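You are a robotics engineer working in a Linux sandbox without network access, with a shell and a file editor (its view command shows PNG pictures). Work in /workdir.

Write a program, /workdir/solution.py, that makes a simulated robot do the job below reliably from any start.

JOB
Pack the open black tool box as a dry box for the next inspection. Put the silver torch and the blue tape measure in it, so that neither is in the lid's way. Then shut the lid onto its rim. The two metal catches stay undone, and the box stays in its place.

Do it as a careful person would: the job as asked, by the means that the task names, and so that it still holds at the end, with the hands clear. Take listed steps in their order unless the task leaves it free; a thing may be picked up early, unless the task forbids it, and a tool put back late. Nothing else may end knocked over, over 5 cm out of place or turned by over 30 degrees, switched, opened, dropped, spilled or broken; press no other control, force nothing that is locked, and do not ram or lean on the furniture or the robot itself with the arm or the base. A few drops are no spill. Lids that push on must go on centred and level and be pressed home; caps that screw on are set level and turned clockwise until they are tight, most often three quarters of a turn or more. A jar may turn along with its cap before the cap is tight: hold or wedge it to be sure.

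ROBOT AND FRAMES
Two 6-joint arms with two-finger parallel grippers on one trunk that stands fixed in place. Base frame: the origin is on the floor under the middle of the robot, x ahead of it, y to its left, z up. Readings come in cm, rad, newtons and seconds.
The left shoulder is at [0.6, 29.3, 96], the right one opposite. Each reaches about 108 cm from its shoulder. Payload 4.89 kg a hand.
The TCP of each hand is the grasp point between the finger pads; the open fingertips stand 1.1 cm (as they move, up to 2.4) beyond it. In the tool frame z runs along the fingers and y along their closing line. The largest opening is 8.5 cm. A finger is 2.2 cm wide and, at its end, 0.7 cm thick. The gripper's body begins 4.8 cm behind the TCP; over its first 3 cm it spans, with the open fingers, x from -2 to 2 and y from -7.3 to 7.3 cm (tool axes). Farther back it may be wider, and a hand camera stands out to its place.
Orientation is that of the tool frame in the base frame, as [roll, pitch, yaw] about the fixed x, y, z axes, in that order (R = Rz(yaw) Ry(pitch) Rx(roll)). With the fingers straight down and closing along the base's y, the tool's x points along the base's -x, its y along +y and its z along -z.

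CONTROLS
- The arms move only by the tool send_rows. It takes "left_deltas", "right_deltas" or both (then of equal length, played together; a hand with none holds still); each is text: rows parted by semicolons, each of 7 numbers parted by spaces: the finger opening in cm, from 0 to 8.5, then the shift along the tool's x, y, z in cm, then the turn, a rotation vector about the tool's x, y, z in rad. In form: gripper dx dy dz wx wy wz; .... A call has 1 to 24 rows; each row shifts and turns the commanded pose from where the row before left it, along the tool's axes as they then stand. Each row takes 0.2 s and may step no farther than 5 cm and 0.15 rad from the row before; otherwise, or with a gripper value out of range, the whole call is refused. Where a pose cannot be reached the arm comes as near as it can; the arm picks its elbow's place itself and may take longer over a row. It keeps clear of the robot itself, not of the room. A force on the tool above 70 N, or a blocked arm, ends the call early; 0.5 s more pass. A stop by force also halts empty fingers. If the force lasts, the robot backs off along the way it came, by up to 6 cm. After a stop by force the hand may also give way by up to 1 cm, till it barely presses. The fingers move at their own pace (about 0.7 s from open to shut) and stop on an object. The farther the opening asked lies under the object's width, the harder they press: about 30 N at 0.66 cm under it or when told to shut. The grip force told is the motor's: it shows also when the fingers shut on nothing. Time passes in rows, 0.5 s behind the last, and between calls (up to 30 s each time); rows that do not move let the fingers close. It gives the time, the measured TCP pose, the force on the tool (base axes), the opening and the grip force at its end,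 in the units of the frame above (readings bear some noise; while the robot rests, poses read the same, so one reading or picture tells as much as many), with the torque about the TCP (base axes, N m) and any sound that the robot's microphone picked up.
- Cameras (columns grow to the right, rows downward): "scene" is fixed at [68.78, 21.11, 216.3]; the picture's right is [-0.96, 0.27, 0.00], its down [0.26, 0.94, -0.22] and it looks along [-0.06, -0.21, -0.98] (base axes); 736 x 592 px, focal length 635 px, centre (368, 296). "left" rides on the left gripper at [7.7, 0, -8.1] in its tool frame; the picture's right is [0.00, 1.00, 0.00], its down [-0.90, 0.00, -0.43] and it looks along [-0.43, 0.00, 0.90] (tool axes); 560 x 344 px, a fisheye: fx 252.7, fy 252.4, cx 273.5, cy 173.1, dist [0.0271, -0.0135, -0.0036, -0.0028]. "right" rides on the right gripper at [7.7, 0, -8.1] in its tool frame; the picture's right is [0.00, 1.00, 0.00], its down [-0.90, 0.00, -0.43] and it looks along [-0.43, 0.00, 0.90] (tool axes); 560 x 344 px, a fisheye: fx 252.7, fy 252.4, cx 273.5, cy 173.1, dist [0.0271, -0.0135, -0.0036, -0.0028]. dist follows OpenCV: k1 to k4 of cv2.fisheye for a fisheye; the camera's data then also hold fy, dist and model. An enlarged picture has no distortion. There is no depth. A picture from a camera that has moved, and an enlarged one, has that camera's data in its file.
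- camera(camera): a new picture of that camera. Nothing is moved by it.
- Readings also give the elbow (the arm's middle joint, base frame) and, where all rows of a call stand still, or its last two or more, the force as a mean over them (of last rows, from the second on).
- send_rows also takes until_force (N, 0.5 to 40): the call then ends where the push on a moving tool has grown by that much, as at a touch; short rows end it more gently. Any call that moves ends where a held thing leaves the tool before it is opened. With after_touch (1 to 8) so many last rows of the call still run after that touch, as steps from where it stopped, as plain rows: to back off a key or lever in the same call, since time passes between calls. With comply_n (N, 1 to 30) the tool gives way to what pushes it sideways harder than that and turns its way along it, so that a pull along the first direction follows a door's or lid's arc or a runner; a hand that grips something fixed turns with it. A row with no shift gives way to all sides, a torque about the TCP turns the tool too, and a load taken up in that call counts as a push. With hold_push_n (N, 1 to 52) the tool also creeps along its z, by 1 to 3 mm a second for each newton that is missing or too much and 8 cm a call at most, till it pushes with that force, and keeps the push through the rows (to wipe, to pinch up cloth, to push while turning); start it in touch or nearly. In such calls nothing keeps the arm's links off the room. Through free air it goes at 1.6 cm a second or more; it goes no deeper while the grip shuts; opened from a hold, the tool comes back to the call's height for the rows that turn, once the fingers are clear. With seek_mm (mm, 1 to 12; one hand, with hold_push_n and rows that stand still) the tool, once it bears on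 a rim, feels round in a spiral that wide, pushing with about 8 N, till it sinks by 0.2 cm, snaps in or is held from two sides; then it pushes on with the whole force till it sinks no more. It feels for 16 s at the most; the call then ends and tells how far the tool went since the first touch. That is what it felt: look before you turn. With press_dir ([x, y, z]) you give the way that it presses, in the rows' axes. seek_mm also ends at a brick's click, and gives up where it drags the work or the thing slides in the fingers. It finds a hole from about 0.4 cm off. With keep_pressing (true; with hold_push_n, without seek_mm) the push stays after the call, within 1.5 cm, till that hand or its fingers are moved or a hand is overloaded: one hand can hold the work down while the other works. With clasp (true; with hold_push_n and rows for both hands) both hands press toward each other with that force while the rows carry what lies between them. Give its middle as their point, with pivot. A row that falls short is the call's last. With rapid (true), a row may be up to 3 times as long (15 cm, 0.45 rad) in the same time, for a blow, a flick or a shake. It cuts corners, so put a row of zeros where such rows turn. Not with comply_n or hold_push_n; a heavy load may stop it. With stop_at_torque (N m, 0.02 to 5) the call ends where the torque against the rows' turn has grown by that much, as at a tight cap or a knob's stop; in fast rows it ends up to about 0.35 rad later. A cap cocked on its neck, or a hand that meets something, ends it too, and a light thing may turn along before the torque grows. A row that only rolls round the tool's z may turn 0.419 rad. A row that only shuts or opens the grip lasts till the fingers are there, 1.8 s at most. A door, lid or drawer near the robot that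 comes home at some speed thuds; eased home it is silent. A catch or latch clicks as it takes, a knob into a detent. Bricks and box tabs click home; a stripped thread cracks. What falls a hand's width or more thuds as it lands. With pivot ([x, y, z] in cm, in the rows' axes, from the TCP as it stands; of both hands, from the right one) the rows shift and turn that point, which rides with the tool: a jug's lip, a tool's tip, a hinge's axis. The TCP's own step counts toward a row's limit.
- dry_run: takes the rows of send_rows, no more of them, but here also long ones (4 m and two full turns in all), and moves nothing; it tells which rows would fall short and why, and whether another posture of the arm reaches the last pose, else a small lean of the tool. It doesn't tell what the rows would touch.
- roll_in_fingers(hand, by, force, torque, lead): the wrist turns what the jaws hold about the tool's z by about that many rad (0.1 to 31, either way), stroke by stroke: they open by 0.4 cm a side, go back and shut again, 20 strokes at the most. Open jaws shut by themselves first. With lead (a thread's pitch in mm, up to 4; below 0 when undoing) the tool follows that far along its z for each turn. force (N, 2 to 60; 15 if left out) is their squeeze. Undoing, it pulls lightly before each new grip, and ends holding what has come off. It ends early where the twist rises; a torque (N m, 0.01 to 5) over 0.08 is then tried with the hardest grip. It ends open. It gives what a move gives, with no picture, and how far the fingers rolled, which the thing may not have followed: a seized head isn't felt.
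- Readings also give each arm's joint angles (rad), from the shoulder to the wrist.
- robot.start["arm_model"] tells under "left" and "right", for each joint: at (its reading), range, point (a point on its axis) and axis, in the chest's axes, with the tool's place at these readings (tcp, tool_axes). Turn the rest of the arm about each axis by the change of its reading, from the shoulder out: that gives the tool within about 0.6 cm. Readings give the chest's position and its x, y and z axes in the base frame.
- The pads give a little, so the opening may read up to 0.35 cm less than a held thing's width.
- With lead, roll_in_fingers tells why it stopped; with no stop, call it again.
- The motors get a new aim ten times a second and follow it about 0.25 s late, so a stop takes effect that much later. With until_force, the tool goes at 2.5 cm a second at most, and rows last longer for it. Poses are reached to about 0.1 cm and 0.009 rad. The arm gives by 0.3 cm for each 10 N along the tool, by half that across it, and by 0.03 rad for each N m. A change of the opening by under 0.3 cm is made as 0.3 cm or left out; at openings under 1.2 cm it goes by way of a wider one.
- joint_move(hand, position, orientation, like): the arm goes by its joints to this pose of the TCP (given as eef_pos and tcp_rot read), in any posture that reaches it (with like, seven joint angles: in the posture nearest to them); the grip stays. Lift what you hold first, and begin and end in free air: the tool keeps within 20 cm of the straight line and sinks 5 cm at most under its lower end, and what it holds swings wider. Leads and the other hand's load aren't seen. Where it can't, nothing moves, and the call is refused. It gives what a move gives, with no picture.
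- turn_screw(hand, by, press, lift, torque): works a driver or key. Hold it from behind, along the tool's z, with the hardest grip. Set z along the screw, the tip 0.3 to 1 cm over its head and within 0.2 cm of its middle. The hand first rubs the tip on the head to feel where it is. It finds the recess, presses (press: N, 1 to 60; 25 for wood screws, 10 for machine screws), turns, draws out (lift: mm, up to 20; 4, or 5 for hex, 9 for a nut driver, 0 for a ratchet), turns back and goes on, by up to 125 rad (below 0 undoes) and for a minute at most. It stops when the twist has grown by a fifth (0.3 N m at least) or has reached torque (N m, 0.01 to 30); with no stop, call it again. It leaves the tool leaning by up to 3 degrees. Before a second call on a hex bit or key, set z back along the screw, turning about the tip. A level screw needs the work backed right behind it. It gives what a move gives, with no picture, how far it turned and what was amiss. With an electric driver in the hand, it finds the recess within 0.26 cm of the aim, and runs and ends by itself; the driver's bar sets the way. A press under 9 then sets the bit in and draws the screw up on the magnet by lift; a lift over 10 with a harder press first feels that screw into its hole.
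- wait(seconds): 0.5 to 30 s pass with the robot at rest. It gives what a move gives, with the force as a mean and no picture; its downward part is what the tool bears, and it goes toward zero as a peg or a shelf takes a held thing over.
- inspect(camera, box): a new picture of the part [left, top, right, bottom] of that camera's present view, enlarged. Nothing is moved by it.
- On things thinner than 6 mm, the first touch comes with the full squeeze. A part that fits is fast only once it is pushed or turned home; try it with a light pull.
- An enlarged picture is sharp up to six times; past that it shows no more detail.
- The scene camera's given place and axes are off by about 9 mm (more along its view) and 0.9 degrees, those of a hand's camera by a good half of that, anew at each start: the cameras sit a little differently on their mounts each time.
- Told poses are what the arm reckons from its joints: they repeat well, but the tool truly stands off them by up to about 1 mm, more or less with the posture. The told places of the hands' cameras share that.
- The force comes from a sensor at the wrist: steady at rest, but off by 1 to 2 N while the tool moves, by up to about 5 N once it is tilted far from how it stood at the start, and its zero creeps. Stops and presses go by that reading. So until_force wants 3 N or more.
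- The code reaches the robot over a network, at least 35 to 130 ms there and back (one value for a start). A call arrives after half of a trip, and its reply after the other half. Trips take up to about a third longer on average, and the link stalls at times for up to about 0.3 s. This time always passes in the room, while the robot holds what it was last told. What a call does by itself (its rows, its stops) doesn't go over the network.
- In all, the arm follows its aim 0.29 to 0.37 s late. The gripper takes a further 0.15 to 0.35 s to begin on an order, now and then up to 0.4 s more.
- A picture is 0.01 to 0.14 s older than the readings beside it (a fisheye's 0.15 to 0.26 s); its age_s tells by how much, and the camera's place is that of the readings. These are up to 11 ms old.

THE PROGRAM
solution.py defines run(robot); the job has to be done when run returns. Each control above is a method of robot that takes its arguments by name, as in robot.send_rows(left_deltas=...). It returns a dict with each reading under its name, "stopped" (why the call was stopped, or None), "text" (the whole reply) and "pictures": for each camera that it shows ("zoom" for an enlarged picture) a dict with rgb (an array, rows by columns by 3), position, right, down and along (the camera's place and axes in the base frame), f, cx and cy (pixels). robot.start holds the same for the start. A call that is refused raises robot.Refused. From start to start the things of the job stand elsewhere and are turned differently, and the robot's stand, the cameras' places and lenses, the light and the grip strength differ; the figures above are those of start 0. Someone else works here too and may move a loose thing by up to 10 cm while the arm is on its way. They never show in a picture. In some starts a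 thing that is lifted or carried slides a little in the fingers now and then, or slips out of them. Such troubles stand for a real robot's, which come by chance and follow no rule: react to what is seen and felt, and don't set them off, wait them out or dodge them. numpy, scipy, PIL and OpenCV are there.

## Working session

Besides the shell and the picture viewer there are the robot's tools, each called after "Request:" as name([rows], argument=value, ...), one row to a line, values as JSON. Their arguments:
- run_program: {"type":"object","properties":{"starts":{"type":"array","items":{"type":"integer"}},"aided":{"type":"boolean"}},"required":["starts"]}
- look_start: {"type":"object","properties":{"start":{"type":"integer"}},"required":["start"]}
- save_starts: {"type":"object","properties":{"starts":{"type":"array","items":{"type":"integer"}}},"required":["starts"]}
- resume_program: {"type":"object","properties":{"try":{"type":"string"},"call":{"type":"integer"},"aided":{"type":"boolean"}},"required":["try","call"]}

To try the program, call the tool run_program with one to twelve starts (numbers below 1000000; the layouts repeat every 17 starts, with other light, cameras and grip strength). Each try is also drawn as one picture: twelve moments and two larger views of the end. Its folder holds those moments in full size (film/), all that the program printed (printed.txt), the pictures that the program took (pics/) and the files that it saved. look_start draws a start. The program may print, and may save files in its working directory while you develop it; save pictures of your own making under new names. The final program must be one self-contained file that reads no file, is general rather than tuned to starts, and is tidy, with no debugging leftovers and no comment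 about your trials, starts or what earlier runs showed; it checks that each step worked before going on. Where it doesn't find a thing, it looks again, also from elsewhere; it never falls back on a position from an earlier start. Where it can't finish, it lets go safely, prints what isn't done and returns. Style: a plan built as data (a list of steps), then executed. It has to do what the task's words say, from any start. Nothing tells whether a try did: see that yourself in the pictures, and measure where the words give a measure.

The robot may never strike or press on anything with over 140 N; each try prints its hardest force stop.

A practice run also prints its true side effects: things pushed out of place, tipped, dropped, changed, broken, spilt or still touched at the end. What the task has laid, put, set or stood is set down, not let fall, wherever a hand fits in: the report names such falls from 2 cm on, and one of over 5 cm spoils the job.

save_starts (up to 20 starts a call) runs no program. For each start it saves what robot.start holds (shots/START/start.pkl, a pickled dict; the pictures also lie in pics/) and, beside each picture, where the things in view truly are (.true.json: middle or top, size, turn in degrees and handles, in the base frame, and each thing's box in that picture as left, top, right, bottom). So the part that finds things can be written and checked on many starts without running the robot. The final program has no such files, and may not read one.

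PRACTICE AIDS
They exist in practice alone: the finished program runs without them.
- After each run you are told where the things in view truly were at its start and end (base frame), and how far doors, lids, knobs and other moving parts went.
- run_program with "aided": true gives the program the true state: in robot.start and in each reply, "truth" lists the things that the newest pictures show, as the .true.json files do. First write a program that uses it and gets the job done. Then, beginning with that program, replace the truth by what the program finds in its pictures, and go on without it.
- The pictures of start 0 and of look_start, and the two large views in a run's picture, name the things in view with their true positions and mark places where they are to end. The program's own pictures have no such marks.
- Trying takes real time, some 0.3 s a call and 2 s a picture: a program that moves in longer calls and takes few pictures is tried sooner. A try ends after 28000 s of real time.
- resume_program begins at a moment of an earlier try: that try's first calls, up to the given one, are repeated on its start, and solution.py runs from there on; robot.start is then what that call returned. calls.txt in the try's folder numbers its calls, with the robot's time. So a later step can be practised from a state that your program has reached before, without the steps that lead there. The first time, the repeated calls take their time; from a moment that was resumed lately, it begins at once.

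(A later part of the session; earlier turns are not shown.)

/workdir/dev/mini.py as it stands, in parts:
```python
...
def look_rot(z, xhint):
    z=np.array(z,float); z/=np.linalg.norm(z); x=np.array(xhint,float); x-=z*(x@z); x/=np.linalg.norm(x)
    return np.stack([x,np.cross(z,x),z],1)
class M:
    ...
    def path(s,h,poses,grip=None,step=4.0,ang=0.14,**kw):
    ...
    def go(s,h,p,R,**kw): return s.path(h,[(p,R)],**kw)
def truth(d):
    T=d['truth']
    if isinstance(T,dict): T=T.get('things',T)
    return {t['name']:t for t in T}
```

```bash
cd /workdir; ls -R runs/003_start9 | head -60; cat runs/003_start9/calls.txt; cat runs/003_start9/pics/*zoom*.json | head -c 2500; python3 -c "
import cv2,glob,numpy as np
f=sorted(glob.glob('runs/003_start9/pics/*zoom*.png'));print(f)
ims=[cv2.resize(cv2.imread(x),(736,592)) if i!=3 else cv2.copyMakeBorder(cv2.imread(x),16,16,88,88,0) for i,x in enumerate(f[:4])]
cv2.imwrite('view/a.png',np.vstack([np.hstack(ims[:2]),np.hstack(ims[2:])]))"
```

```text
runs/003_start9:
calls.txt
film
film.png
pics
printed.txt
solution.py

runs/003_start9/film:
00_0s.png
01_0s.png
02_0s.png
03_0s.png
04_0s.png
05_0s.png
06_5s.png
07_5s.png
08_5s.png
09_5s.png
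10_5s.png
11_5s.png

runs/003_start9/pics:
000_left.json
000_left.png
000_right.json
000_right.png
000_scene.json
000_scene.png
001_scene.json
001_scene.png
002_zoom.json
002_zoom.png
003_zoom.json
003_zoom.png
004_zoom.json
004_zoom.png
007_right.json
007_right.png
008_zoom.json
008_zoom.png
009_zoom.json
009_zoom.png
010_scene.json
010_scene.png
1 0.1 s camera
2 0.1 s inspect
3 0.2 s inspect
4 0.2 s inspect
5 2.6 s send_rows
6 4.9 s send_rows
7 4.9 s camera
8 5.0 s inspect
9 5.0 s inspect
10 5.1 s camera
{"position": [109.69, -43.73, 179.05], "right": [0.6023, 0.7983, 0.0], "down": [0.5717, -0.4314, -0.6979], "along": [-0.5571, 0.4204, -0.7162], "f": 1067.6, "cx": 503.8, "cy": 114.9, "age_s": 0.083}{"position": [109.69, -43.73, 179.05], "right": [0.6023, 0.7983, 0.0], "down": [0.5717, -0.4314, -0.6979], "along": [-0.5571, 0.4204, -0.7162], "f": 3629.8, "cx": -591.0, "cy": -201.3, "age_s": 0.076}{"position": [109.69, -43.73, 179.05], "right": [0.6023, 0.7983, 0.0], "down": [0.5717, -0.4314, -0.6979], "along": [-0.5571, 0.4204, -0.7162], "f": 3629.8, "cx": 1066.6, "cy": -674.9, "age_s": 0.079}{"position": [42.12, -60.01, 118.74], "right": [-0.6843, 0.6923, 0.2292], "down": [0.4164, 0.1129, 0.9022], "along": [0.5987, 0.7127, -0.3654], "f": 413.1, "cx": 263.4, "cy": 275.3, "age_s": 0.211}{"position": [42.11, -59.99, 118.75], "right": [-0.6841, 0.6924, 0.2292], "down": [0.4166, 0.113, 0.9021], "along": [0.5987, 0.7126, -0.3657], "f": 130.6, "cx": 279.8, "cy": 279.8, "age_s": 0.215}['runs/003_start9/pics/002_zoom.png', 'runs/003_start9/pics/003_zoom.png', 'runs/003_start9/pics/004_zoom.png', 'runs/003_start9/pics/008_zoom.png', 'runs/003_start9/pics/009_zoom.png']
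```

View /workdir/view/a.png

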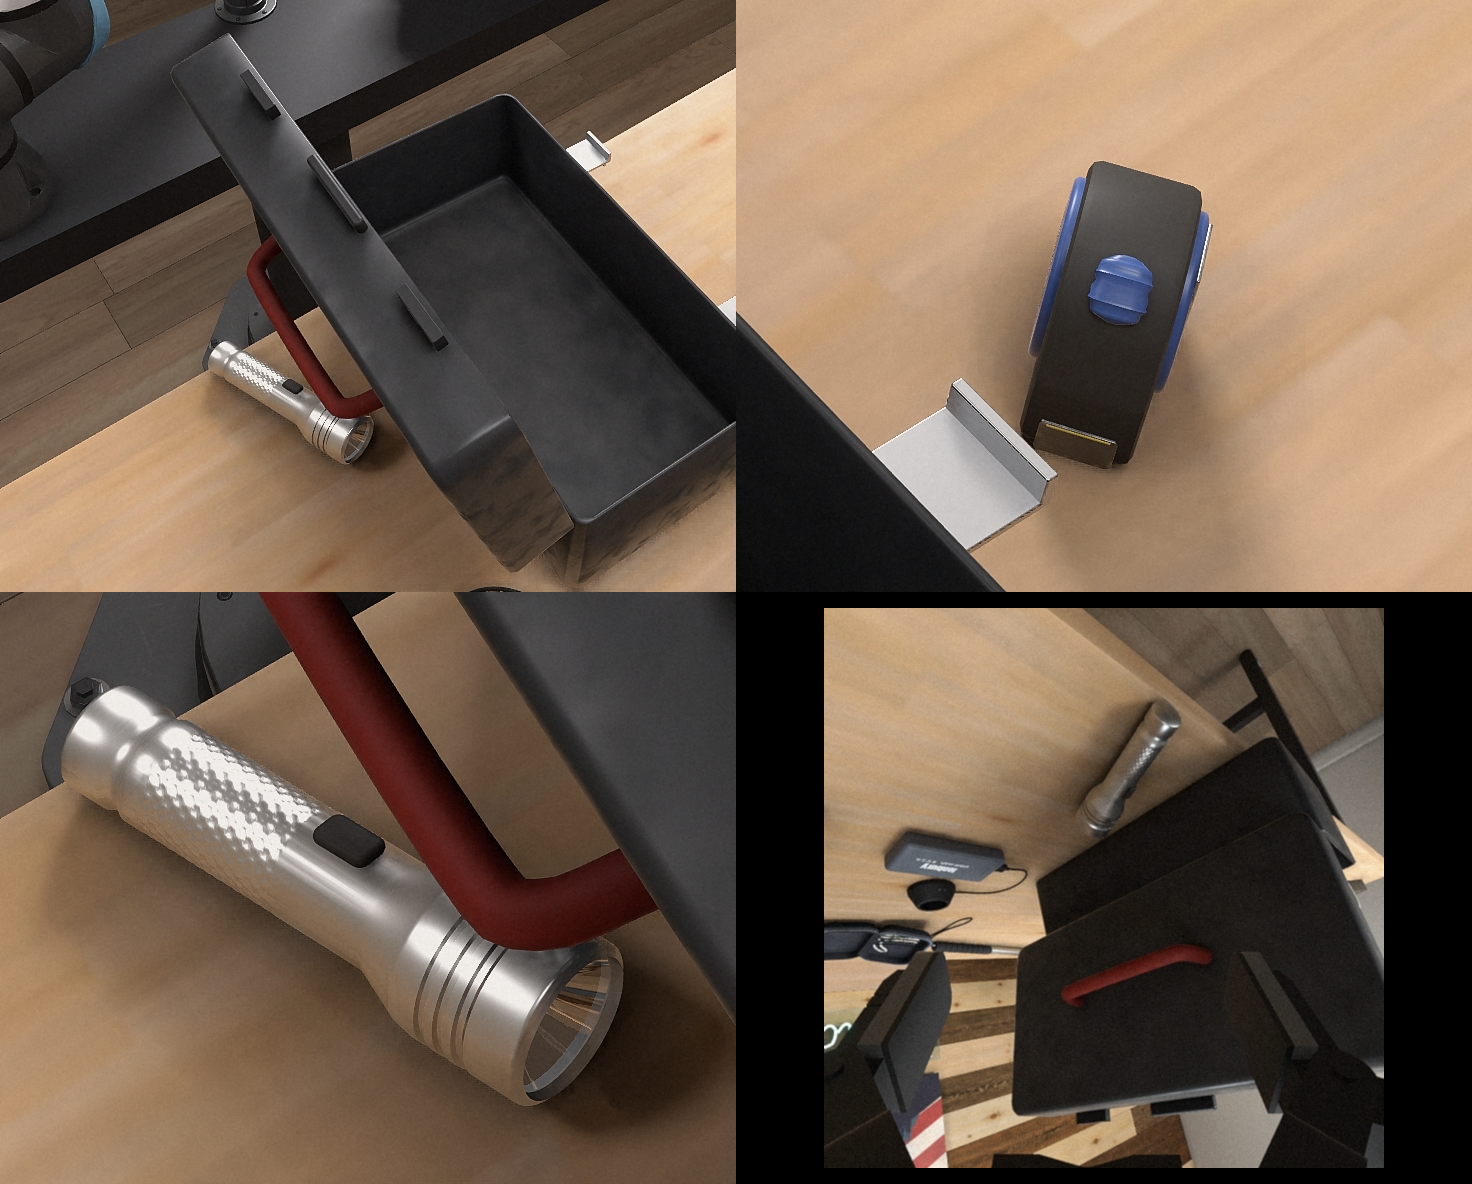

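```bash
cd /workdir; cat >> dev/mini.py <<'EOF'
CAMP=np.array([7.7,0,-8.1]); CAMR=np.array([[0,1,0],[-0.902,0,-0.4316],[-0.4316,0,0.902]]).T
def cam_pose(pos,along,down):
    z=np.array(along,float); z/=np.linalg.norm(z); y=np.array(down,float); y-=z*(y@z); y/=np.linalg.norm(y)
    Rc=np.stack([np.cross(y,z),y,z],1); R=Rot.from_matrix(Rc@CAMR.T).as_matrix()
    return np.array(pos)-R@CAMP,R
def brief(r,h): return (r['time_s'],r[h+'_eef_pos'],r[h+'_ft_force'],r[h+'_grip_width'],r['stopped'])
EOF
cat dev/mini.py > solution.py; cat >> solution.py <<'EOF'
def run(robot):
    m=M(robot)
    D=look_rot([0,0,-1],[-1,0,0])
    # side view of the lid by the right camera
    m.go('right',[55,-50,138],D)
    p,R=cam_pose([80,-58,115],[0,1,0],[0,0,1]); print(p,R)
    r=m.go('right',p,R); print(r['text'])
    robot.camera(camera='right')
    robot.inspect(camera='right',box=[160,60,400,280])
    robot.camera(camera='scene')
    # left hand as a model, seen by the right camera
    m.go('right',[55,-50,138],D)
    m.go('left',[50,15,140],D)
    p,R=cam_pose([50,-25,150],[0,1,0],[0,0,1]); print(p,R)
    r=m.go('right',p,R); print(r['text'])
    robot.inspect(camera='right',box=[180,70,380,270])
    r=m.go('left',[50,15,140],look_rot([0,0,-1],[0,-1,0])); print(r['text'])
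    robot.inspect(camera='right',box=[180,70,380,270])
    r=m.go('left',[50,15,140],look_rot([0,0,-1],[0,-1,0]),grip=0); print(r['text'])
    r=m.go('left',[50,15,140],look_rot([0,0,-1],[0,-1,0]),grip=0); print(r['text'])
    robot.inspect(camera='right',box=[180,70,380,270])
EOF
```

```text
(no output)
```

Request:
run_program(starts=[3], aided=true)

```text
start 3: the program ran to its end; ended at 23 s after 14 calls; force stops 0; side effects: none; picture: runs/004_start3/film.png
truly, at the start (base frame, cm): torch middle [60.5, -24.3, 95.2], turned 19.0 degrees; tool box middle [67.6, 2.0, 99.1], turned -90.0 degrees; tape measure middle [74.3, 31.0, 96.3], turned -65.0 degrees; tool box lid middle [85.6, 2.0, 114.8], turned to 105.0 degrees (shut 0.0, open 105.0); right tool box catch middle [54.5, -9.2, 101.4], turned to 90.0 degrees (shut 0.0, open 90.0)
truly, at the end (base frame, cm): torch middle [60.5, -24.3, 95.2], turned 19.0 degrees; tool box middle [67.6, 2.0, 99.1], turned -90.0 degrees; tape measure middle [74.3, 31.0, 96.3], turned -65.0 degrees; tool box lid middle [85.6, 2.0, 114.8], turned to 105.0 degrees (shut 0.0, open 105.0); left tool box catch middle [54.5, 13.2, 101.4], turned to 90.0 degrees (shut 0.0, open 90.0)
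truly, parts that move: tool box lid turns from 0 (shut) to 105 (open) degrees: 105 at the start, 105 to 105 on the way, 105 at the end; right tool box catch turns from 0 (shut) to 90 (open) degrees: 90 at the start, 90 to 90 on the way, 90 at the end; camera box dust flap turns from 0 (shut) to 140 (open) degrees: 88.8 at the start, 88.8 to 88.8 on the way, 88.8 at the end; camera box inner flap turns from 0 (shut) to 150 (open) degrees: 93 at the start, 93 to 93 on the way, 93 at the end; camera box end flap turns from 0 (shut) to 160 (open) degrees: 90 at the start, 90 to 90 on the way, 90 at the end; left tool box catch turns from 0 (shut) to 90 (open) degrees: 90 at the start, 90 to 90 on the way, 90 at the end
, -1.958]
right_elbow: [13.23, -42.61, 137.89]
right joints allow a turn about the tool's z of: [4.887, -1.047]
chest position: [-0.01, 0.03, 96.02]
chest axes: [[1.0, 0.0, 0.0], [0.0, 1.0, 0.0], [0.0, 0.0, 1.0]]
time_s: 20.2
left_eef_pos: [49.98, 14.98, 140.02]
left_tcp_rot: [3.14, 0.0, -1.569]
left_ft_force: [0.5, -0.4, 0.2]
left_ft_torque: [0.07, 0.07, -0.02]
left_grip_width: 8.51
left_gripper_force: 0.0
left_joint angles: [0.288, 0.283, 0.0, 0.511, 0.794, 1.571, 1.861]
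left_elbow: [17.21, 37.91, 136.8]
right_eef_pos: [50.13, -14.41, 153.47]
right_tcp_rot: [3.131, 1.126, -1.581]
right_ft_force: [2.8, 0.0, 2.1]
right_ft_torque: [-0.18, 0.15, 0.42]
right_grip_width: 8.51
right_gripper_force: 0.1
right_joint angles: [-0.176, 0.171, 0.0, 0.548, 0.365, 0.476, -1.96]
right_elbow: [13.3, -42.6, 137.89]
left joints allow a turn about the tool's z of: [4.887, -1.047]
chest position: [-0.01, 0.02, 96.02]
chest axes: [[1.0, 0.0, 0.0], [0.0, 1.0, 0.0], [0.0, 0.0, 1.0]]
time_s: 21.7
left_eef_pos: [49.98, 14.98, 140.02]
left_tcp_rot: [3.14, 0.0, -1.571]
left_ft_force: [0.6, -0.1, 0.2]
left_ft_torque: [0.02, 0.09, -0.03]
left_grip_width: 0.0
left_gripper_force: 32.7
left_joint angles: [0.288, 0.283, 0.0, 0.511, 0.794, 1.571, 1.859]
left_elbow: [17.21, 37.91, 136.8]
right_eef_pos: [50.13, -14.41, 153.47]
right_tcp_rot: [3.131, 1.126, -1.581]
right_ft_force: [3.0, -0.2, 1.9]
right_ft_torque: [-0.14, 0.15, 0.45]
right_grip_width: 8.51
right_gripper_force: 0.1
right_joint angles: [-0.176, 0.171, 0.0, 0.548, 0.365, 0.476, -1.96]
right_elbow: [13.3, -42.6, 137.89]
left joints allow a turn about the tool's z of: [4.887, -1.047]
chest position: [-0.01, 0.02, 96.02]
chest axes: [[1.0, 0.0, 0.0], [0.0, 1.0, 0.0], [0.0, 0.0, 1.0]]
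time_s: 22.6
left_eef_pos: [49.98, 14.98, 140.02]
left_tcp_rot: [3.14, 0.0, -1.571]
left_ft_force: [0.4, -0.6, 0.4]
left_ft_torque: [0.09, 0.06, -0.02]
left_grip_width: 0.0
left_gripper_force: 32.7
left_joint angles: [0.288, 0.283, 0.0, 0.511, 0.794, 1.571, 1.859]
left_elbow: [17.21, 37.91, 136.8]
right_eef_pos: [50.13, -14.41, 153.47]
right_tcp_rot: [3.131, 1.126, -1.581]
right_ft_force: [3.1, 0.2, 2.1]
right_ft_torque: [-0.21, 0.15, 0.46]
right_grip_width: 8.51
right_gripper_force: 0.0
right_joint angles: [-0.176, 0.171, 0.0, 0.548, 0.365, 0.476, -1.96]
right_elbow: [13.3, -42.6, 137.89]
left joints allow a turn about the tool's z of: [4.887, -1.047]
chest position: [-0.01, 0.02, 96.02]
chest axes: [[1.0, 0.0, 0.0], [0.0, 1.0, 0.0], [0.0, 0.0, 1.0]]
```

```bash
cd /workdir; cat > dev/viz.py <<'EOF'
import cv2,json,glob,numpy as np
def load(png):
    c=json.load(open(png[:-4]+'.json'))
    for k in ('position','right','down','along'): c[k]=np.array(c[k],float)
    c['rgb']=cv2.imread(png)[:,:,::-1].copy(); return c
def proj(c,P):
    d=np.asarray(P,float)-c['position']; x,y,z=d@c['right'],d@c['down'],d@c['along']
    if c.get('model')=='fisheye':
        r=np.hypot(x,y)+1e-9; t=np.arctan2(r,z); k=c['dist']; td=t*(1+k[0]*t**2+k[1]*t**4+k[2]*t**6+k[3]*t**8)
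        return np.stack([c['cx']+c['f']*td*x/r,c['cy']+c['fy']*td*y/r],-1)
    return np.stack([c['cx']+c['f']*x/z,c['cy']+c['f']*y/z],-1)
def rect(c,o,u,v,ur,vr,s=20,grid=True,gain=1.0,gamma=0.6):
    a=np.arange(ur[0],ur[1],1/s); b=np.arange(vr[1],vr[0],-1/s); A,B=np.meshgrid(a,b)
    P=np.array(o)+A[...,None]*np.array(u)+B[...,None]*np.array(v)
    uv=proj(c,P).astype(np.float32)-0.5
    im=cv2.remap(c['rgb'][:,:,::-1].copy(),uv[...,0],uv[...,1],cv2.INTER_LINEAR)
    im=np.clip(255*gain*(im/255.)**gamma,0,255).astype(np.uint8)
    if grid:
        ov=im.copy()
        for g in range(int(np.ceil(ur[0]/2))*2,int(ur[1])+1,2):
            x=int(round((g-ur[0])*s)); cv2.line(ov,(x,0),(x,im.shape[0]),(0,255,0),1); cv2.putText(im,str(g),(x+2,12),0,0.4,(0,255,255)); cv2.putText(ov,str(g),(x+2,12),0,0.4,(0,255,255))
        for g in range(int(np.ceil(vr[0]/2))*2,int(vr[1])+1,2):
            y=int(round((vr[1]-g)*s)); cv2.line(ov,(0,y),(im.shape[1],y),(0,255,0),1); cv2.putText(im,str(g),(2,y-2),0,0.4,(0,255,255)); cv2.putText(ov,str(g),(2,y-2),0,0.4,(0,255,255))
        im=cv2.addWeighted(im,0.75,ov,0.25,0)
    return im
def tile(ims,n):
    h=max(i.shape[0] for i in ims); w=max(i.shape[1] for i in ims)
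    ims=[cv2.copyMakeBorder(i,0,h-i.shape[0],0,w-i.shape[1],0) for i in ims]
    while len(ims)%n: ims.append(ims[0]*0)
    return np.vstack([np.hstack(ims[i:i+n]) for i in range(0,len(ims),n)])
EOF
python3 -c "
import sys; sys.path.insert(0,'dev')
from viz import *
f=sorted(glob.glob('runs/004_start3/pics/*zoom*.png'));print(f)
C=[load(x) for x in f]
t=np.radians(105)
a=rect(C[0],[78.6,-18,105.4],[np.cos(np.pi-t),0,np.sin(t)],[np.sin(t),0,np.cos(t)*1],(-4,26),(-10,16),s=22)
b=rect(C[1],[50,15,140],[1,0,0],[0,0,1],(-14,16),(-4,26),s=20)
c=rect(C[2],[50,15,140],[1,0,0],[0,0,1],(-14,16),(-4,26),s=20)
d=rect(C[3],[50,15,140],[1,0,0],[0,0,1],(-14,16),(-4,26),s=20)
cv2.imwrite('view/a.png',tile([a,b,c,d],2))"
```

```text
['runs/004_start3/pics/005_zoom.png', 'runs/004_start3/pics/011_zoom.png', 'runs/004_start3/pics/014_zoom.png', 'runs/004_start3/pics/017_zoom.png']
```

View /workdir/view/a.png

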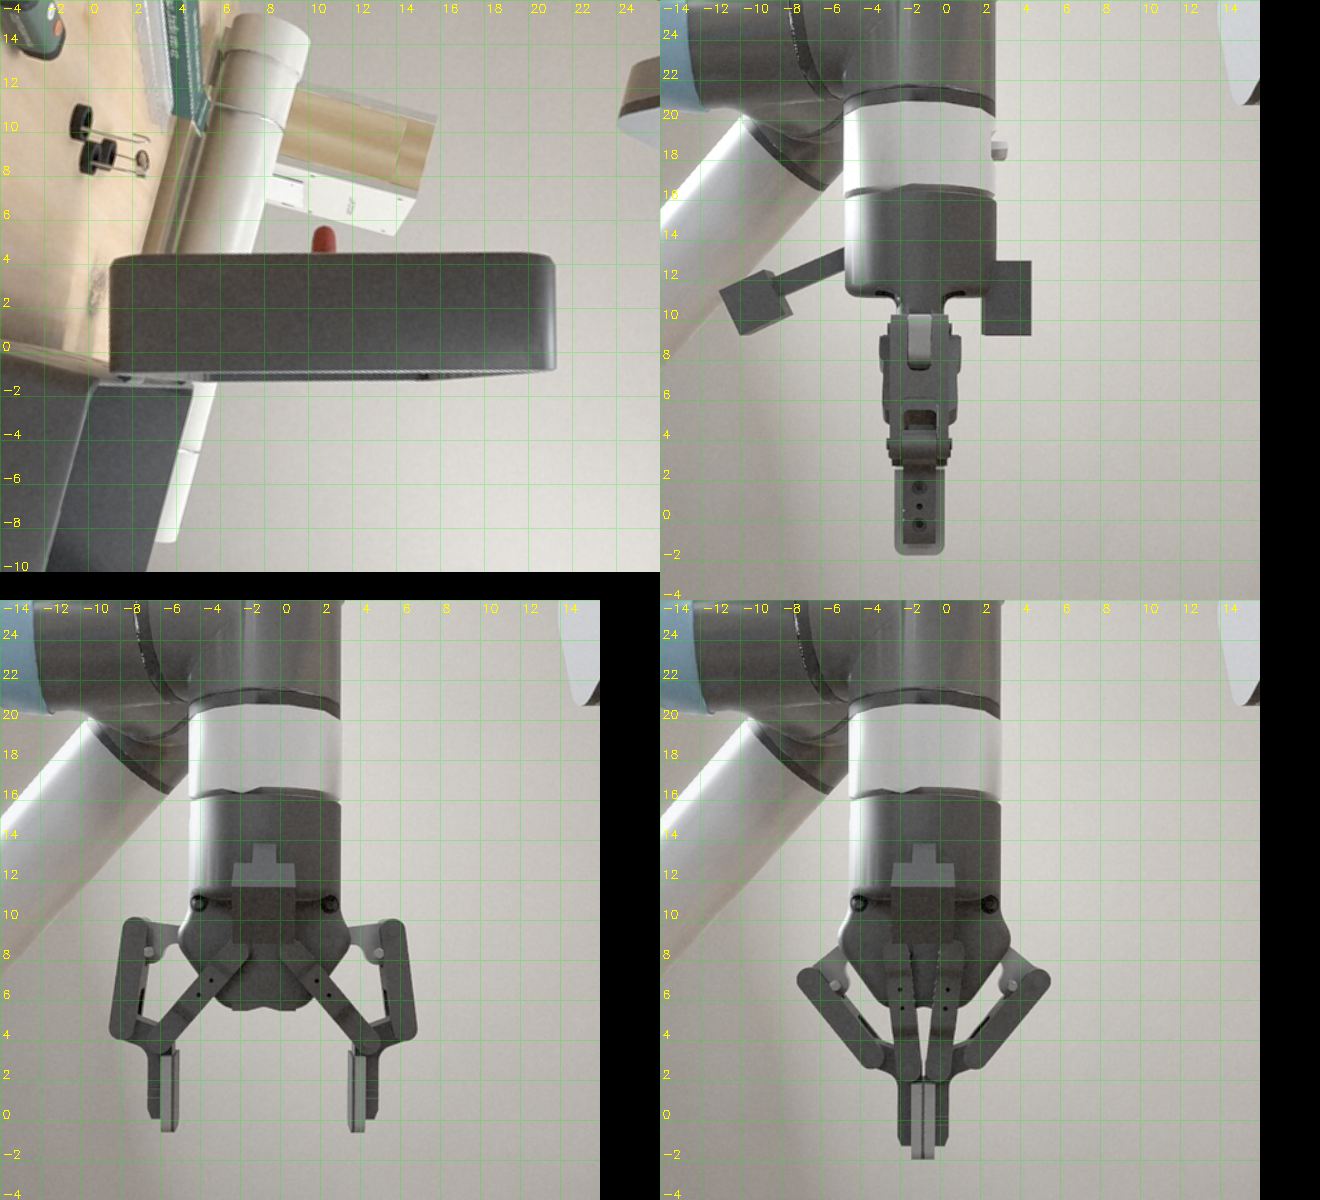

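```bash
cd /workdir; cat dev/mini.py > solution.py; cat >> solution.py <<'EOF'
def run(robot):
    m=M(robot)
    D=look_rot([0,0,-1],[-1,0,0])
    m.go('left',[36,35,140],D)
    m.go('right',[70,-8,140],D,grip=0)
    # views of tab
    p,R=cam_pose([80,-22,140],[0.2,1,-0.6],[0,0,1])
    m.go('right',p,R); robot.inspect(camera='right',box=[200,90,360,250])
    p,R=cam_pose([65,2,131],[1,0,-0.2],[0,0,1])
    m.go('right',[55,-8,145],D)
    m.go('right',p,R); robot.inspect(camera='right',box=[100,0,444,344])
    m.go('right',[70,-8,140],D)
    D=look_rot([0,0,-1],[0,-1,0])
    r=m.go('right',[93,-8,134],D); print(brief(r,'right'))
    r=m.go('right',[93,-8,124.5],D); print(brief(r,'right'))
    for x in np.arange(91,68,-2):
        r=m.go('right',[x,-8,124.5],D,step=0.5); r=robot.wait(seconds=0.5)
        c=robot.camera(camera='scene'); T=truth(c)
        print(brief(r,'right'),T['tool box lid']['now'],T['tool box']['centre'],[l for l in r['text'].split('\n') if 'ound' in l])
EOF
```

```text
(no output)
```

Request:
run_program(starts=[3], aided=true)

```text
start 3: the program ran to its end; ended at 46 s after 49 calls; force stops 0; side effects: none; picture: runs/005_start3/film.png
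truly, at the start (base frame, cm): torch middle [60.5, -24.3, 95.2], turned 19.0 degrees; tool box middle [67.6, 2.0, 99.1], turned -90.0 degrees; tape measure middle [74.3, 31.0, 96.3], turned -65.0 degrees; tool box lid middle [85.6, 2.0, 114.8], turned to 105.0 degrees (shut 0.0, open 105.0); right tool box catch middle [54.5, -9.2, 101.4], turned to 90.0 degrees (shut 0.0, open 90.0)
truly, at the end (base frame, cm): torch middle [60.5, -24.3, 95.2], turned 19.0 degrees; tool box middle [67.6, 2.0, 99.1], turned -90.0 degrees; tape measure middle [74.3, 31.0, 96.3], turned -65.0 degrees; tool box lid middle [85.6, 2.0, 114.8], turned to 105.0 degrees (shut 0.0, open 105.0); right tool box catch middle [54.5, -9.2, 101.4], turned to 90.0 degrees (shut 0.0, open 90.0); left tool box catch middle [54.5, 13.2, 101.4], turned to 90.0 degrees (shut 0.0, open 90.0); inspection camera middle [97.0, -8.9, 94.3], turned -82.0 degrees; cradle plug middle [83.0, -34.0, 94.1], turned 90.0 degrees; cradle lead middle [88.8, -29.5, 93.3]
truly, parts that move: tool box lid turns from 0 (shut) to 105 (open) degrees: 105 at the start, 105 to 105 on the way, 105 at the end; right tool box catch turns from 0 (shut) to 90 (open) degrees: 90 at the start, 90 to 90 on the way, 90 at the end; left tool box catch turns from 0 (shut) to 90 (open) degrees: 90 at the start, 90 to 90 on the way, 90 at the end
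(10.8, [73.23, -3.17, 135.99], [-0.3, -0.8, 0.1], 0.0, None)
(11.7, [73.99, -3.46, 135.4], [0.1, -0.2, -0.2], 0.0, None)
(16.1, [76.2, -5.8, 133.19], [-0.1, 0.4, 0.3], 0.0, None) 105.0 [67.6, 2.0, 99.1] []
(19.6, [76.93, -6.65, 132.22], [0.2, 0.3, 0.3], 0.0, None) 105.0 [67.6, 2.0, 99.1] []
(23.2, [77.6, -7.48, 131.07], [0.1, 0.5, 0.4], 0.0, None) 105.0 [67.6, 2.0, 99.1] []
(25.2, [77.6, -7.48, 131.07], [-0.3, 0.5, 0.1], 0.0, None) 105.0 [67.6, 2.0, 99.1] []
(27.4, [77.73, -7.59, 130.59], [0.5, -0.4, -0.3], 0.0, None) 105.0 [67.6, 2.0, 99.1] []
(29.6, [77.74, -7.64, 129.98], [0.4, -0.2, -0.2], 0.0, None) 105.0 [67.6, 2.0, 99.1] []
(31.9, [77.7, -7.75, 129.38], [0.4, -0.2, -0.2], 0.0, None) 105.0 [67.6, 2.0, 99.1] []
(34.1, [77.5, -7.87, 128.71], [-0.4, -0.2, 0.5], 0.0, None) 105.0 [67.6, 2.0, 99.1] []
(37.9, [75.05, -8.17, 125.03], [0.0, 0.5, -0.6], 0.0, None) 105.0 [67.6, 2.0, 99.1] []
(40.1, [74.59, -8.21, 124.82], [0.2, 0.5, -0.4], 0.0, None) 105.0 [67.6, 2.0, 99.1] []
(43.5, [70.97, -8.01, 124.45], [0.5, -0.1, -0.3], 0.0, None) 105.0 [67.6, 2.0, 99.1] []
(46.1, [69.04, -7.9, 124.58], [1.0, 0.1, -0.3], 0.0, None) 105.0 [67.6, 2.0, 99.1] []
```

```bash
cd /workdir; cat dev/mini.py > solution.py; cat >> solution.py <<'EOF'
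def run(robot):
    m=M(robot)
    D=look_rot([0,0,-1],[-1,0,0])
    m.go('right',[36,-30,140],D)
    m.go('left',[35,20,138],D,grip=0)
    r=m.go('left',[35,20,124.5],D); print(brief(r,'left'))
    for x in np.arange(38,66,2):
        r=m.go('left',[x,20,124.5],D,step=0.5); s=[l for l in r['text'].split('\n') if 'ound' in l or 'hud' in l]; r=robot.wait(seconds=0.5)
        c=robot.camera(camera='scene'); T=truth(c)
        print(brief(r,'left'),T['tool box lid']['now'],T['tool box']['centre'],s,[l for l in r['text'].split('\n') if 'ound' in l or 'hud' in l])
EOF
python3 -c "
import sys; sys.path.insert(0,'dev')
from viz import *
f=sorted(glob.glob('runs/005_start3/pics/*zoom*.png'));print(f)
ims=[np.clip(255*(cv2.imread(x)/255.)**0.6,0,255).astype(np.uint8) for x in f]
cv2.imwrite('view/a.png',tile(ims,2))"
```

```text
['runs/005_start3/pics/005_zoom.png', 'runs/005_start3/pics/008_zoom.png']
```

Request:
run_program(starts=[10], aided=true)

```text
start 10: the program ran to its end; ended at 44 s after 45 calls; force stops 0; side effects: none; picture: runs/006_start10/film.png
truly, at the start (base frame, cm): torch middle [66.8, -40.9, 95.2], turned 105.0 degrees; tool box middle [61.2, 10.3, 99.1], turned 87.0 degrees; tape measure middle [66.2, 39.1, 96.3], turned -152.0 degrees; tool box lid middle [43.3, 11.1, 114.8], turned to 105.0 degrees (shut 0.0, open 105.0)
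truly, at the end (base frame, cm): torch middle [66.8, -40.9, 95.2], turned 105.0 degrees; tool box middle [61.2, 10.3, 99.1], turned 87.0 degrees; tape measure middle [66.2, 39.1, 96.3], turned -152.0 degrees; tool box lid middle [61.2, 10.3, 109.8], turned to -0.0 degrees (shut 0.0, open 105.0); right tool box catch middle [74.8, 20.9, 101.4], turned to 90.0 degrees (shut 0.0, open 90.0); left tool box catch middle [73.8, -1.5, 101.4], turned to 90.0 degrees (shut 0.0, open 90.0); magnet tip middle [94.0, 23.0, 95.6], turned -117.0 degrees; hook tip middle [95.5, 18.5, 96.0], turned -121.0 degrees; mirror tip middle [95.5, 27.5, 95.2], turned -112.0 degrees
truly, parts that move: tool box lid turns from 0 (shut) to 105 (open) degrees: 105 at the start, -0 to 105 on the way, -0 at the end; right tool box catch turns from 0 (shut) to 90 (open) degrees: 90 at the start, 90 to 90 on the way, 90 at the end; left tool box catch turns from 0 (shut) to 90 (open) degrees: 90 at the start, 90 to 90 on the way, 90 at the end
(4.8, [34.98, 19.98, 124.51], [-0.2, 0.1, -0.1], 0.0, None)
(7.9, [38.03, 19.96, 124.52], [0.1, -0.4, -0.2], 0.0, None) 105.0 [61.2, 10.3, 99.1] [] []
(10.5, [39.9, 20.02, 124.47], [-2.3, -0.1, 1.2], 0.0, None) 101.5 [61.2, 10.3, 99.1] [] []
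(13.3, [41.98, 20.01, 124.51], [-1.7, 0.5, 0.2], 0.0, None) 95.5 [61.2, 10.3, 99.1] [] []
(16.2, [43.9, 19.93, 124.98], [-5.2, -3.4, 11.9], 0.0, None) 90.2 [61.2, 10.3, 99.1] [] []
(19.0, [46.13, 20.1, 124.02], [-0.8, -1.1, 0.2], 0.0, None) 82.5 [61.2, 10.3, 99.1] [] []
(21.6, [48.05, 20.01, 124.48], [-0.6, 0.1, -0.1], 0.0, None) 75.9 [61.2, 10.3, 99.1] [] []
(24.2, [50.0, 19.97, 124.51], [-0.1, -0.7, 0.0], 0.0, None) 69.1 [61.2, 10.3, 99.1] [] []
(27.0, [51.95, 20.03, 124.55], [0.1, -0.7, 0.0], 0.0, None) -0.0 [61.2, 10.3, 99.1] ['heard: thud'] []
(29.9, [54.02, 20.0, 124.49], [-0.2, -0.4, 0.2], 0.0, None) -0.0 [61.2, 10.3, 99.1] [] []
(32.8, [56.01, 20.01, 124.49], [0.1, -0.2, 0.0], 0.0, None) -0.0 [61.2, 10.3, 99.1] [] []
(35.6, [58.01, 20.06, 124.5], [-0.5, -0.3, 0.4], 0.0, None) -0.0 [61.2, 10.3, 99.1] [] []
(38.2, [59.98, 19.92, 124.48], [-0.5, -0.5, 0.2], 0.0, None) -0.0 [61.2, 10.3, 99.1] [] []
(41.0, [62.03, 20.08, 124.52], [0.0, -0.4, -0.1], 0.0, None) -0.0 [61.2, 10.3, 99.1] [] []
(43.6, [63.97, 20.0, 124.51], [-0.4, -0.5, 0.0], 0.0, None) -0.0 [61.2, 10.3, 99.1] [] []
```

View /workdir/view/a.png

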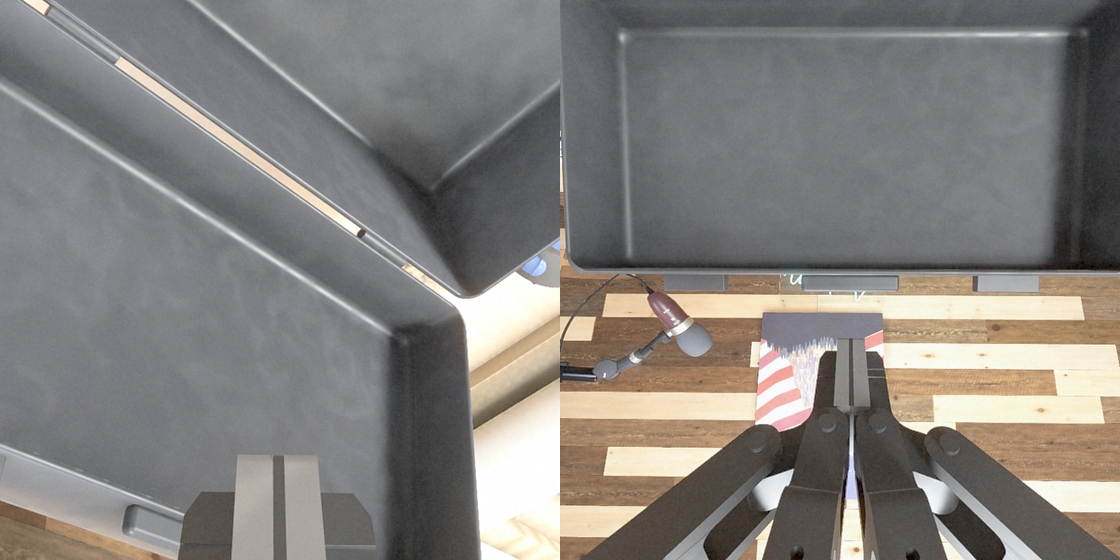

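```bash
cd /workdir; mkdir -p src; cat > src/10_geometry.py <<'EOF'
# ---------------------------------------------------------------- geometry

UP = np.array([0.0, 0.0, 1.0])


def unit(v):
    v = np.asarray(v, float)
    return v / (np.linalg.norm(v, axis=-1, keepdims=True) + 1e-12)


def dot(a, b):
    return np.sum(a * b, axis=-1)


def turn(axis, angle):
    """Rotation matrices about an axis (or axes) by an angle (or angles)."""
    return Rotation.from_rotvec(unit(axis) * np.asarray(angle, float)[..., None]).as_matrix()


def frame(origin=(0, 0, 0), axes=np.eye(3)):
    """4x4 poses from origins and 3x3 axes; both may be stacks."""
    origin, axes = np.asarray(origin, float), np.asarray(axes, float)
    pose = np.zeros(np.broadcast_shapes(origin.shape[:-1], axes.shape[:-2]) + (4, 4))
    pose[..., :3, :3], pose[..., :3, 3], pose[..., 3, 3] = axes, origin, 1.0
    return pose


def axes_from(z, x):
    """Right-handed axes with the given z, and with x as near as can be to the given x."""
    z = unit(z)
    x = unit(x - z * dot(x, z)[..., None])
    return np.stack([x, np.cross(z, x), np.broadcast_to(z, x.shape)], -1)


def placed(pose, points):
    """Points of a frame (or of each frame of a stack) in the frame's parent."""
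    return np.asarray(points, float) @ np.swapaxes(pose[..., :3, :3], -1, -2) + pose[..., None, :3, 3]


def local(pose, points):
    return (points - pose[:3, 3]) @ pose[:3, :3]


def shifted(pose, by):
    return frame(pose[..., :3, 3] + by, pose[..., :3, :3])


def between(a, b, step=1.0, angle=0.05):
    """Evenly spaced poses on the straight way from a to b, both included."""
    spin = Rotation.from_matrix(a[:3, :3].T @ b[:3, :3]).as_rotvec()
    way = b[:3, 3] - a[:3, 3]
    count = int(np.ceil(max(np.linalg.norm(way) / step, np.linalg.norm(spin) / angle, 1)))
    part = np.linspace(0, 1, count + 1)[:, None]
    return frame(a[:3, 3] + part * way, a[:3, :3] @ Rotation.from_rotvec(part * spin).as_matrix())


def grid(*axes):
    """All combinations of the values given, one to a row."""
    return np.stack(np.meshgrid(*axes, indexing="ij"), -1).reshape(-1, len(axes)).astype(float)


def block_distance(points, low, high):
    """Signed distance from points to an axis-parallel block."""
    out = np.maximum(np.subtract(low, points), np.subtract(points, high))
    return np.linalg.norm(np.maximum(out, 0), axis=-1) + np.minimum(out.max(-1), 0)


EOF
cat > dev/kin0.py <<'EOF'
class Arm:
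    def __init__(self, side, start):
        model = start["arm_model"][side]
        point, axis = np.array(model["point"]), np.array(model["axis"])
        self.side = side
        self.mirror = np.array([1.0, 1.0 if side == "left" else -1.0, 1.0])
        self.base = (point[0] + start["chest position"]) * self.mirror
        across = np.eye(3) - np.outer(axis[1], axis[1])
        self.upper = np.linalg.norm(across @ (point[3] - point[1]))
        self.fore = np.linalg.norm(across @ (point[4] - point[3]))
        self.offset = abs((point[5] - point[0]) @ axis[1])
        self.link = (point[6] - point[5]) @ axis[5] * self.mirror[1]
        self.hand = np.linalg.norm(model["tcp"] - point[5] - self.link * self.mirror[1] * axis[5])
        self.limits = np.delete(model["range"], 2, 0)

    def chain(self, q):
        q = np.asarray(q, float)
        sin, cos = np.sin(q)[..., None], np.cos(q)[..., None]
        zero = np.zeros_like(q[..., 0])
        out = np.stack([np.cos(q[..., 0]), -np.sin(q[..., 0]), zero], -1)
        side = np.cross(UP, out)
        def pitched(angle):
            return out * np.sin(angle)[..., None] + UP * np.cos(angle)[..., None]
        pitch = q[..., 1] + q[..., 2] - q[..., 3]
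        elbow = self.base + self.upper * pitched(q[..., 1])
        wrist = elbow + self.fore * pitched(q[..., 1] + q[..., 2])
        link = pitched(pitch + np.pi / 2)
        centre = wrist - self.offset * side + self.link * link
        z = pitched(pitch + np.pi) * sin[..., 4, :] - side * cos[..., 4, :]
        x = np.cross(z, link) * sin[..., 5, :] - link * cos[..., 5, :]
        m=self.mirror
        return frame((centre+self.hand*z)*m, axes_from(z*m,x*m)), elbow*m

    def solve(self, poses):
        z, x = poses[..., :3, 2] * self.mirror, poses[..., :3, 0] * self.mirror
        centre = poses[..., :3, 3] * self.mirror - self.hand * z - self.base
        with np.errstate(invalid="ignore"):
            q0 = -np.arctan2(centre[..., 1], centre[..., 0]) - np.arcsin(self.offset / np.hypot(centre[..., 0], centre[..., 1]))
            out = np.stack([np.cos(q0), -np.sin(q0), 0 * q0], -1)
            side = np.cross(UP, out)
            q4 = np.arccos(-dot(z, side))
            link = unit(np.cross(z, side))
            wrist = centre - self.link * link
            u, h = dot(wrist, out), wrist[..., 2]
            q2 = np.arccos((u * u + h * h - self.upper ** 2 - self.fore ** 2) / (2 * self.upper * self.fore))
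        q1 = np.arctan2(u, h) - np.arctan2(self.fore * np.sin(q2), self.upper + self.fore * np.cos(q2))
        q3 = q1 + q2 + np.pi / 2 - np.arctan2(dot(link, out), link[..., 2])
        q3 = (q3 - self.limits[3].mean() + np.pi) % (2 * np.pi) - np.pi + self.limits[3].mean()
        q5 = np.arctan2(dot(x, np.cross(z, link)), -dot(x, link))
        return np.stack([q0, q1, q2, q3, q4, q5], -1)
EOF
cat > dev/t1.py <<'EOF'
import numpy as np,pickle
from scipy.spatial.transform import Rotation
exec(open('src/10_geometry.py').read()); exec(open('dev/kin0.py').read())
np.set_printoptions(precision=3,suppress=True)
d=pickle.load(open('shots/3/start.pkl','rb'))
for side,p,r,q in [('right',[50.13, -14.41, 153.47],[3.131, 1.126, -1.581],[-0.176, 0.171, 0.548, 0.365, 0.476, -1.96]),('left',[49.98, 14.98, 140.02],[3.14, 0.0, -1.569],[0.288, 0.283, 0.511, 0.794, 1.571, 1.861]),('right',[49.94, -52.01, 117.97],[2.833, 0.717, -2.567],[-0.925, -0.187,1.733, 1.203, 0.867, -1.744])]:
    A=Arm(side,d); print(A.base,A.upper,A.fore,A.offset,A.link,A.hand)
    T=frame(p,Rotation.from_euler('xyz',r).as_matrix())
    print(A.solve(T),q); print(np.abs(A.chain(q)[0]-T).max(),A.chain(q)[1])
EOF
python3 dev/t1.py
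```

```text
[ 5.99 41.98 96.02] 42.503024451689654 39.19723074334159 13.401340000000001 9.993746000000002 24.207003904506152
[-0.177  0.172  0.548  0.363  0.477 -1.963] [-0.176, 0.171, 0.548, 0.365, 0.476, -1.96]
0.05877747528265331 [ 13.111 -43.246 137.903]
[ 5.99 42.02 96.02] 42.50254190222589 39.20643562193941 13.400975999999998 10.007882000000004 24.20400372528979
[0.288 0.283 0.514 0.795 1.57  1.861] [0.288, 0.283, 0.511, 0.794, 1.571, 1.861]
0.0915185132340639 [ 17.369  38.649 136.832]
[ 5.99 41.98 96.02] 42.503024451689654 39.19723074334159 13.401340000000001 9.993746000000002 24.207003904506152
[-0.924 -0.186  1.733  1.202  0.868 -1.743] [-0.925, -0.187, 1.733, 1.203, 0.867, -1.744]
0.042669720693069735 [  1.234 -35.669 137.782]
```

Request:
save_starts(starts=[17,18,19,20,21,22,23,24,25,26,27,28,29,30,31,32,33])

```text
shots/17: start.pkl, pics/000_scene.true.json, pics/000_right.true.json, pics/000_left.true.json
shots/18: start.pkl, pics/000_scene.true.json, pics/000_right.true.json, pics/000_left.true.json
shots/19: start.pkl, pics/000_scene.true.json, pics/000_right.true.json, pics/000_left.true.json
shots/20: start.pkl, pics/000_scene.true.json, pics/000_right.true.json, pics/000_left.true.json
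shots/21: start.pkl, pics/000_scene.true.json, pics/000_right.true.json, pics/000_left.true.json
shots/22: start.pkl, pics/000_scene.true.json, pics/000_right.true.json, pics/000_left.true.json
shots/23: start.pkl, pics/000_scene.true.json, pics/000_right.true.json, pics/000_left.true.json
shots/24: start.pkl, pics/000_scene.true.json, pics/000_right.true.json, pics/000_left.true.json
shots/25: start.pkl, pics/000_scene.true.json, pics/000_right.true.json, pics/000_left.true.json
shots/26: start.pkl, pics/000_scene.true.json, pics/000_right.true.json, pics/000_left.true.json
shots/27: start.pkl, pics/000_scene.true.json, pics/000_right.true.json, pics/000_left.true.json
shots/28: start.pkl, pics/000_scene.true.json, pics/000_right.true.json, pics/000_left.true.json
shots/29: start.pkl, pics/000_scene.true.json, pics/000_right.true.json, pics/000_left.true.json
shots/30: start.pkl, pics/000_scene.true.json, pics/000_right.true.json, pics/000_left.true.json
shots/31: start.pkl, pics/000_scene.true.json, pics/000_right.true.json, pics/000_left.true.json
shots/32: start.pkl, pics/000_scene.true.json, pics/000_right.true.json, pics/000_left.true.json
shots/33: start.pkl, pics/000_scene.true.json, pics/000_right.true.json, pics/000_left.true.json
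```

```bash
cd /workdir; python3 -c "
import json,pickle,numpy as np
for s in range(17,34):
    d=pickle.load(open(f'shots/{s}/start.pkl','rb'))
    P=d['pictures'] if 'pictures' in d else d
    T={t['name']:t for t in json.load(open(f'shots/{s}/pics/000_scene.true.json'))['things']}
    print(s,d['left_eef_pos'],P['scene']['position'],P['scene']['along'],P['scene']['f'],P['left']['f'],[(T[n]['centre'],T[n]['yaw']) if n in T else None for n in ('tool box','torch','tape measure')])
"
(cat dev/mini.py; echo "Rotation=Rot"; cat src/10_geometry.py dev/kin0.py) > dev/pre.py
cat dev/pre.py > solution.py; cat >> solution.py <<'EOF'
def run(robot):
    m=M(robot); A={h:Arm(h,robot.start) for h in ('left','right')}
    D=look_rot([0,0,-1],[-1,0,0])
    def view(h,pos,target,down,box,via=None):
        p,R=cam_pose(pos,np.array(target,float)-pos,down)
        q=A[h].solve(frame(p,R)); print(h,p.round(1),q.round(2))
        if np.isnan(q).any(): return
        r=m.go(h,p,R); print(brief(r,h)); robot.inspect(camera=h,box=box)
    # start 10: lid near the robot
    m.go('left',[30,50,138],D)
    view('right',[36,-30,120],[41,11,119],[0,0,1],[200,90,360,250])
    view('right',[42,-30,134],[44,11,126.3],[0,0,1],[230,130,320,220])
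    m.go('right',[45,-40,135],D)
    view('right',[58,-41,125],[66.8,-40.9,95],[1,0,0],[190,90,360,260])
    m.go('right',[30,-50,138],D)
    view('left',[43,11,152],[43,11,126],[1,0,0],[150,50,400,300])
    m.go('left',[40,50,135],D)
    view('left',[58,39,125],[66.2,39.1,96],[1,0,0],[230,130,320,220])
    m.go('left',[50,45,125],D)
    robot.camera(camera='scene')
EOF
```

```text
17 [35.08, 16.52, 137.8] [ 69.27 -19.67 217.52] [-0.0342  0.162  -0.9862] 589.4 252.7 [([72.6, -3.0, 99.1], -88.0), ([71.0, -37.2, 95.2], 143.0), ([61.6, 36.6, 96.3], -46.0)]
18 [37.41, 10.24, 137.8] [ 98.83 -19.77 213.08] [-0.3801  0.0859 -0.921 ] 710.1 252.7 [([67.5, -8.1, 99.1], -14.0), ([64.4, -51.8, 95.2], 121.0), ([72.2, 28.1, 96.3], 34.0)]
19 [35.13, 16.63, 137.8] [ 71.32  15.99 222.46] [-0.2224 -0.1641 -0.961 ] 713.7 252.7 [([69.9, 5.8, 99.1], -103.0), ([57.8, -48.5, 95.2], 63.0), ([56.8, 43.0, 96.3], 88.0)]
20 [34.77, 17.23, 137.81] [ 69.    -1.23 209.12] [-0.1359  0.046  -0.9896] 656.4 252.7 [([67.6, 2.0, 99.1], -90.0), ([60.5, -24.3, 95.2], 19.0), ([74.3, 31.0, 96.3], -65.0)]
21 [34.57, 17.67, 137.86] [ 69.84  11.39 218.81] [-0.0869 -0.1736 -0.981 ] 596.1 252.7 [([71.8, 7.3, 99.1], -174.0), ([74.2, -49.5, 95.2], 83.0), ([70.8, 31.1, 96.3], 19.0)]
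22 [34.85, 17.05, 137.83] [ 94.05  -4.8  205.48] [-0.3491  0.0951 -0.9322] 604.4 252.7 [([70.0, -4.7, 99.1], 7.0), ([64.9, -26.5, 95.2], 17.0), ([74.7, 34.8, 96.3], -165.0)]
23 [34.99, 16.84, 137.81] [ 67.48   6.91 217.33] [-0.0267 -0.1319 -0.9909] 597.3 252.7 [([73.4, -1.1, 99.1], -73.0), ([72.9, -45.1, 95.2], 146.0), ([81.5, 28.2, 96.3], 5.0)]
24 [34.02, 18.72, 137.82] [ 83.8   14.03 213.13] [-0.2702 -0.0961 -0.958 ] 665.6 252.7 [([75.0, 10.3, 99.1], 96.0), ([62.7, -29.6, 95.2], 161.0), ([76.8, 43.7, 96.3], 13.0)]
25 [34.32, 18.05, 142.35] [ 68.71 -11.26 223.29] [-0.0828 -0.0097 -0.9965] 649.7 252.7 [([68.6, -0.8, 99.1], -40.0), ([62.5, -55.8, 95.2], -34.0), ([57.4, 32.1, 96.3], -133.0)]
26 [36.89, 12.03, 137.8] [102.24 -51.09 179.66] [-0.4905  0.4959 -0.7166] 623.3 252.7 [([68.4, -7.6, 99.1], 177.0), ([59.9, -29.0, 95.2], 19.0), ([76.8, 16.7, 96.3], -58.0)]
27 [32.2, 21.65, 137.82] [ 74.49 -25.06 219.13] [-0.2026  0.2004 -0.9585] 550.9 252.7 [([61.2, 10.3, 99.1], 87.0), ([66.8, -40.9, 95.2], 105.0), ([66.2, 39.1, 96.3], -152.0)]
28 [34.82, 17.13, 137.78] [ 49.85   5.45 214.02] [ 0.0752 -0.1166 -0.9903] 616.7 252.7 [([62.9, -3.0, 99.1], -121.0), ([63.5, -40.5, 95.2], 78.0), ([64.9, 24.9, 96.3], -94.0)]
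29 [32.67, 20.96, 140.34] [ 49.18 -14.07 222.31] [ 0.043   0.0765 -0.9961] 557.8 252.7 [([59.7, 7.3, 99.1], -86.0), ([64.3, -44.8, 95.2], 1.0), ([63.0, 37.2, 96.3], 118.0)]
30 [36.85, 12.22, 137.84] [ 63.68  27.27 208.84] [-0.0186 -0.3429 -0.9392] 598.2 252.7 [([69.7, -1.3, 99.1], -96.0), ([63.7, -46.5, 95.2], 7.0), ([65.9, 26.7, 96.3], -69.0)]
31 [35.26, 16.18, 142.06] [ 63.94  -4.71 216.9 ] [-0.0279  0.0135 -0.9995] 677.5 252.7 [([70.3, 1.2, 99.1], -75.0), ([59.3, -40.4, 95.2], 178.0), ([53.6, 36.0, 96.3], -59.0)]
32 [31.9, 22.01, 137.76] [ 71.26  36.92 210.96] [-0.0852 -0.298  -0.9508] 661.0 252.7 [([75.3, 1.9, 99.1], -94.0), ([72.1, -25.3, 95.2], -171.0), ([59.2, 41.4, 96.3], 50.0)]
33 [35.87, 14.84, 141.28] [ 65.9    5.67 213.  ] [-0.063  -0.039  -0.9972] 698.1 252.7 [([67.8, 2.9, 99.1], -7.0), ([72.7, -29.2, 95.2], 81.0), ([74.0, 29.6, 96.3], 139.0)]
```

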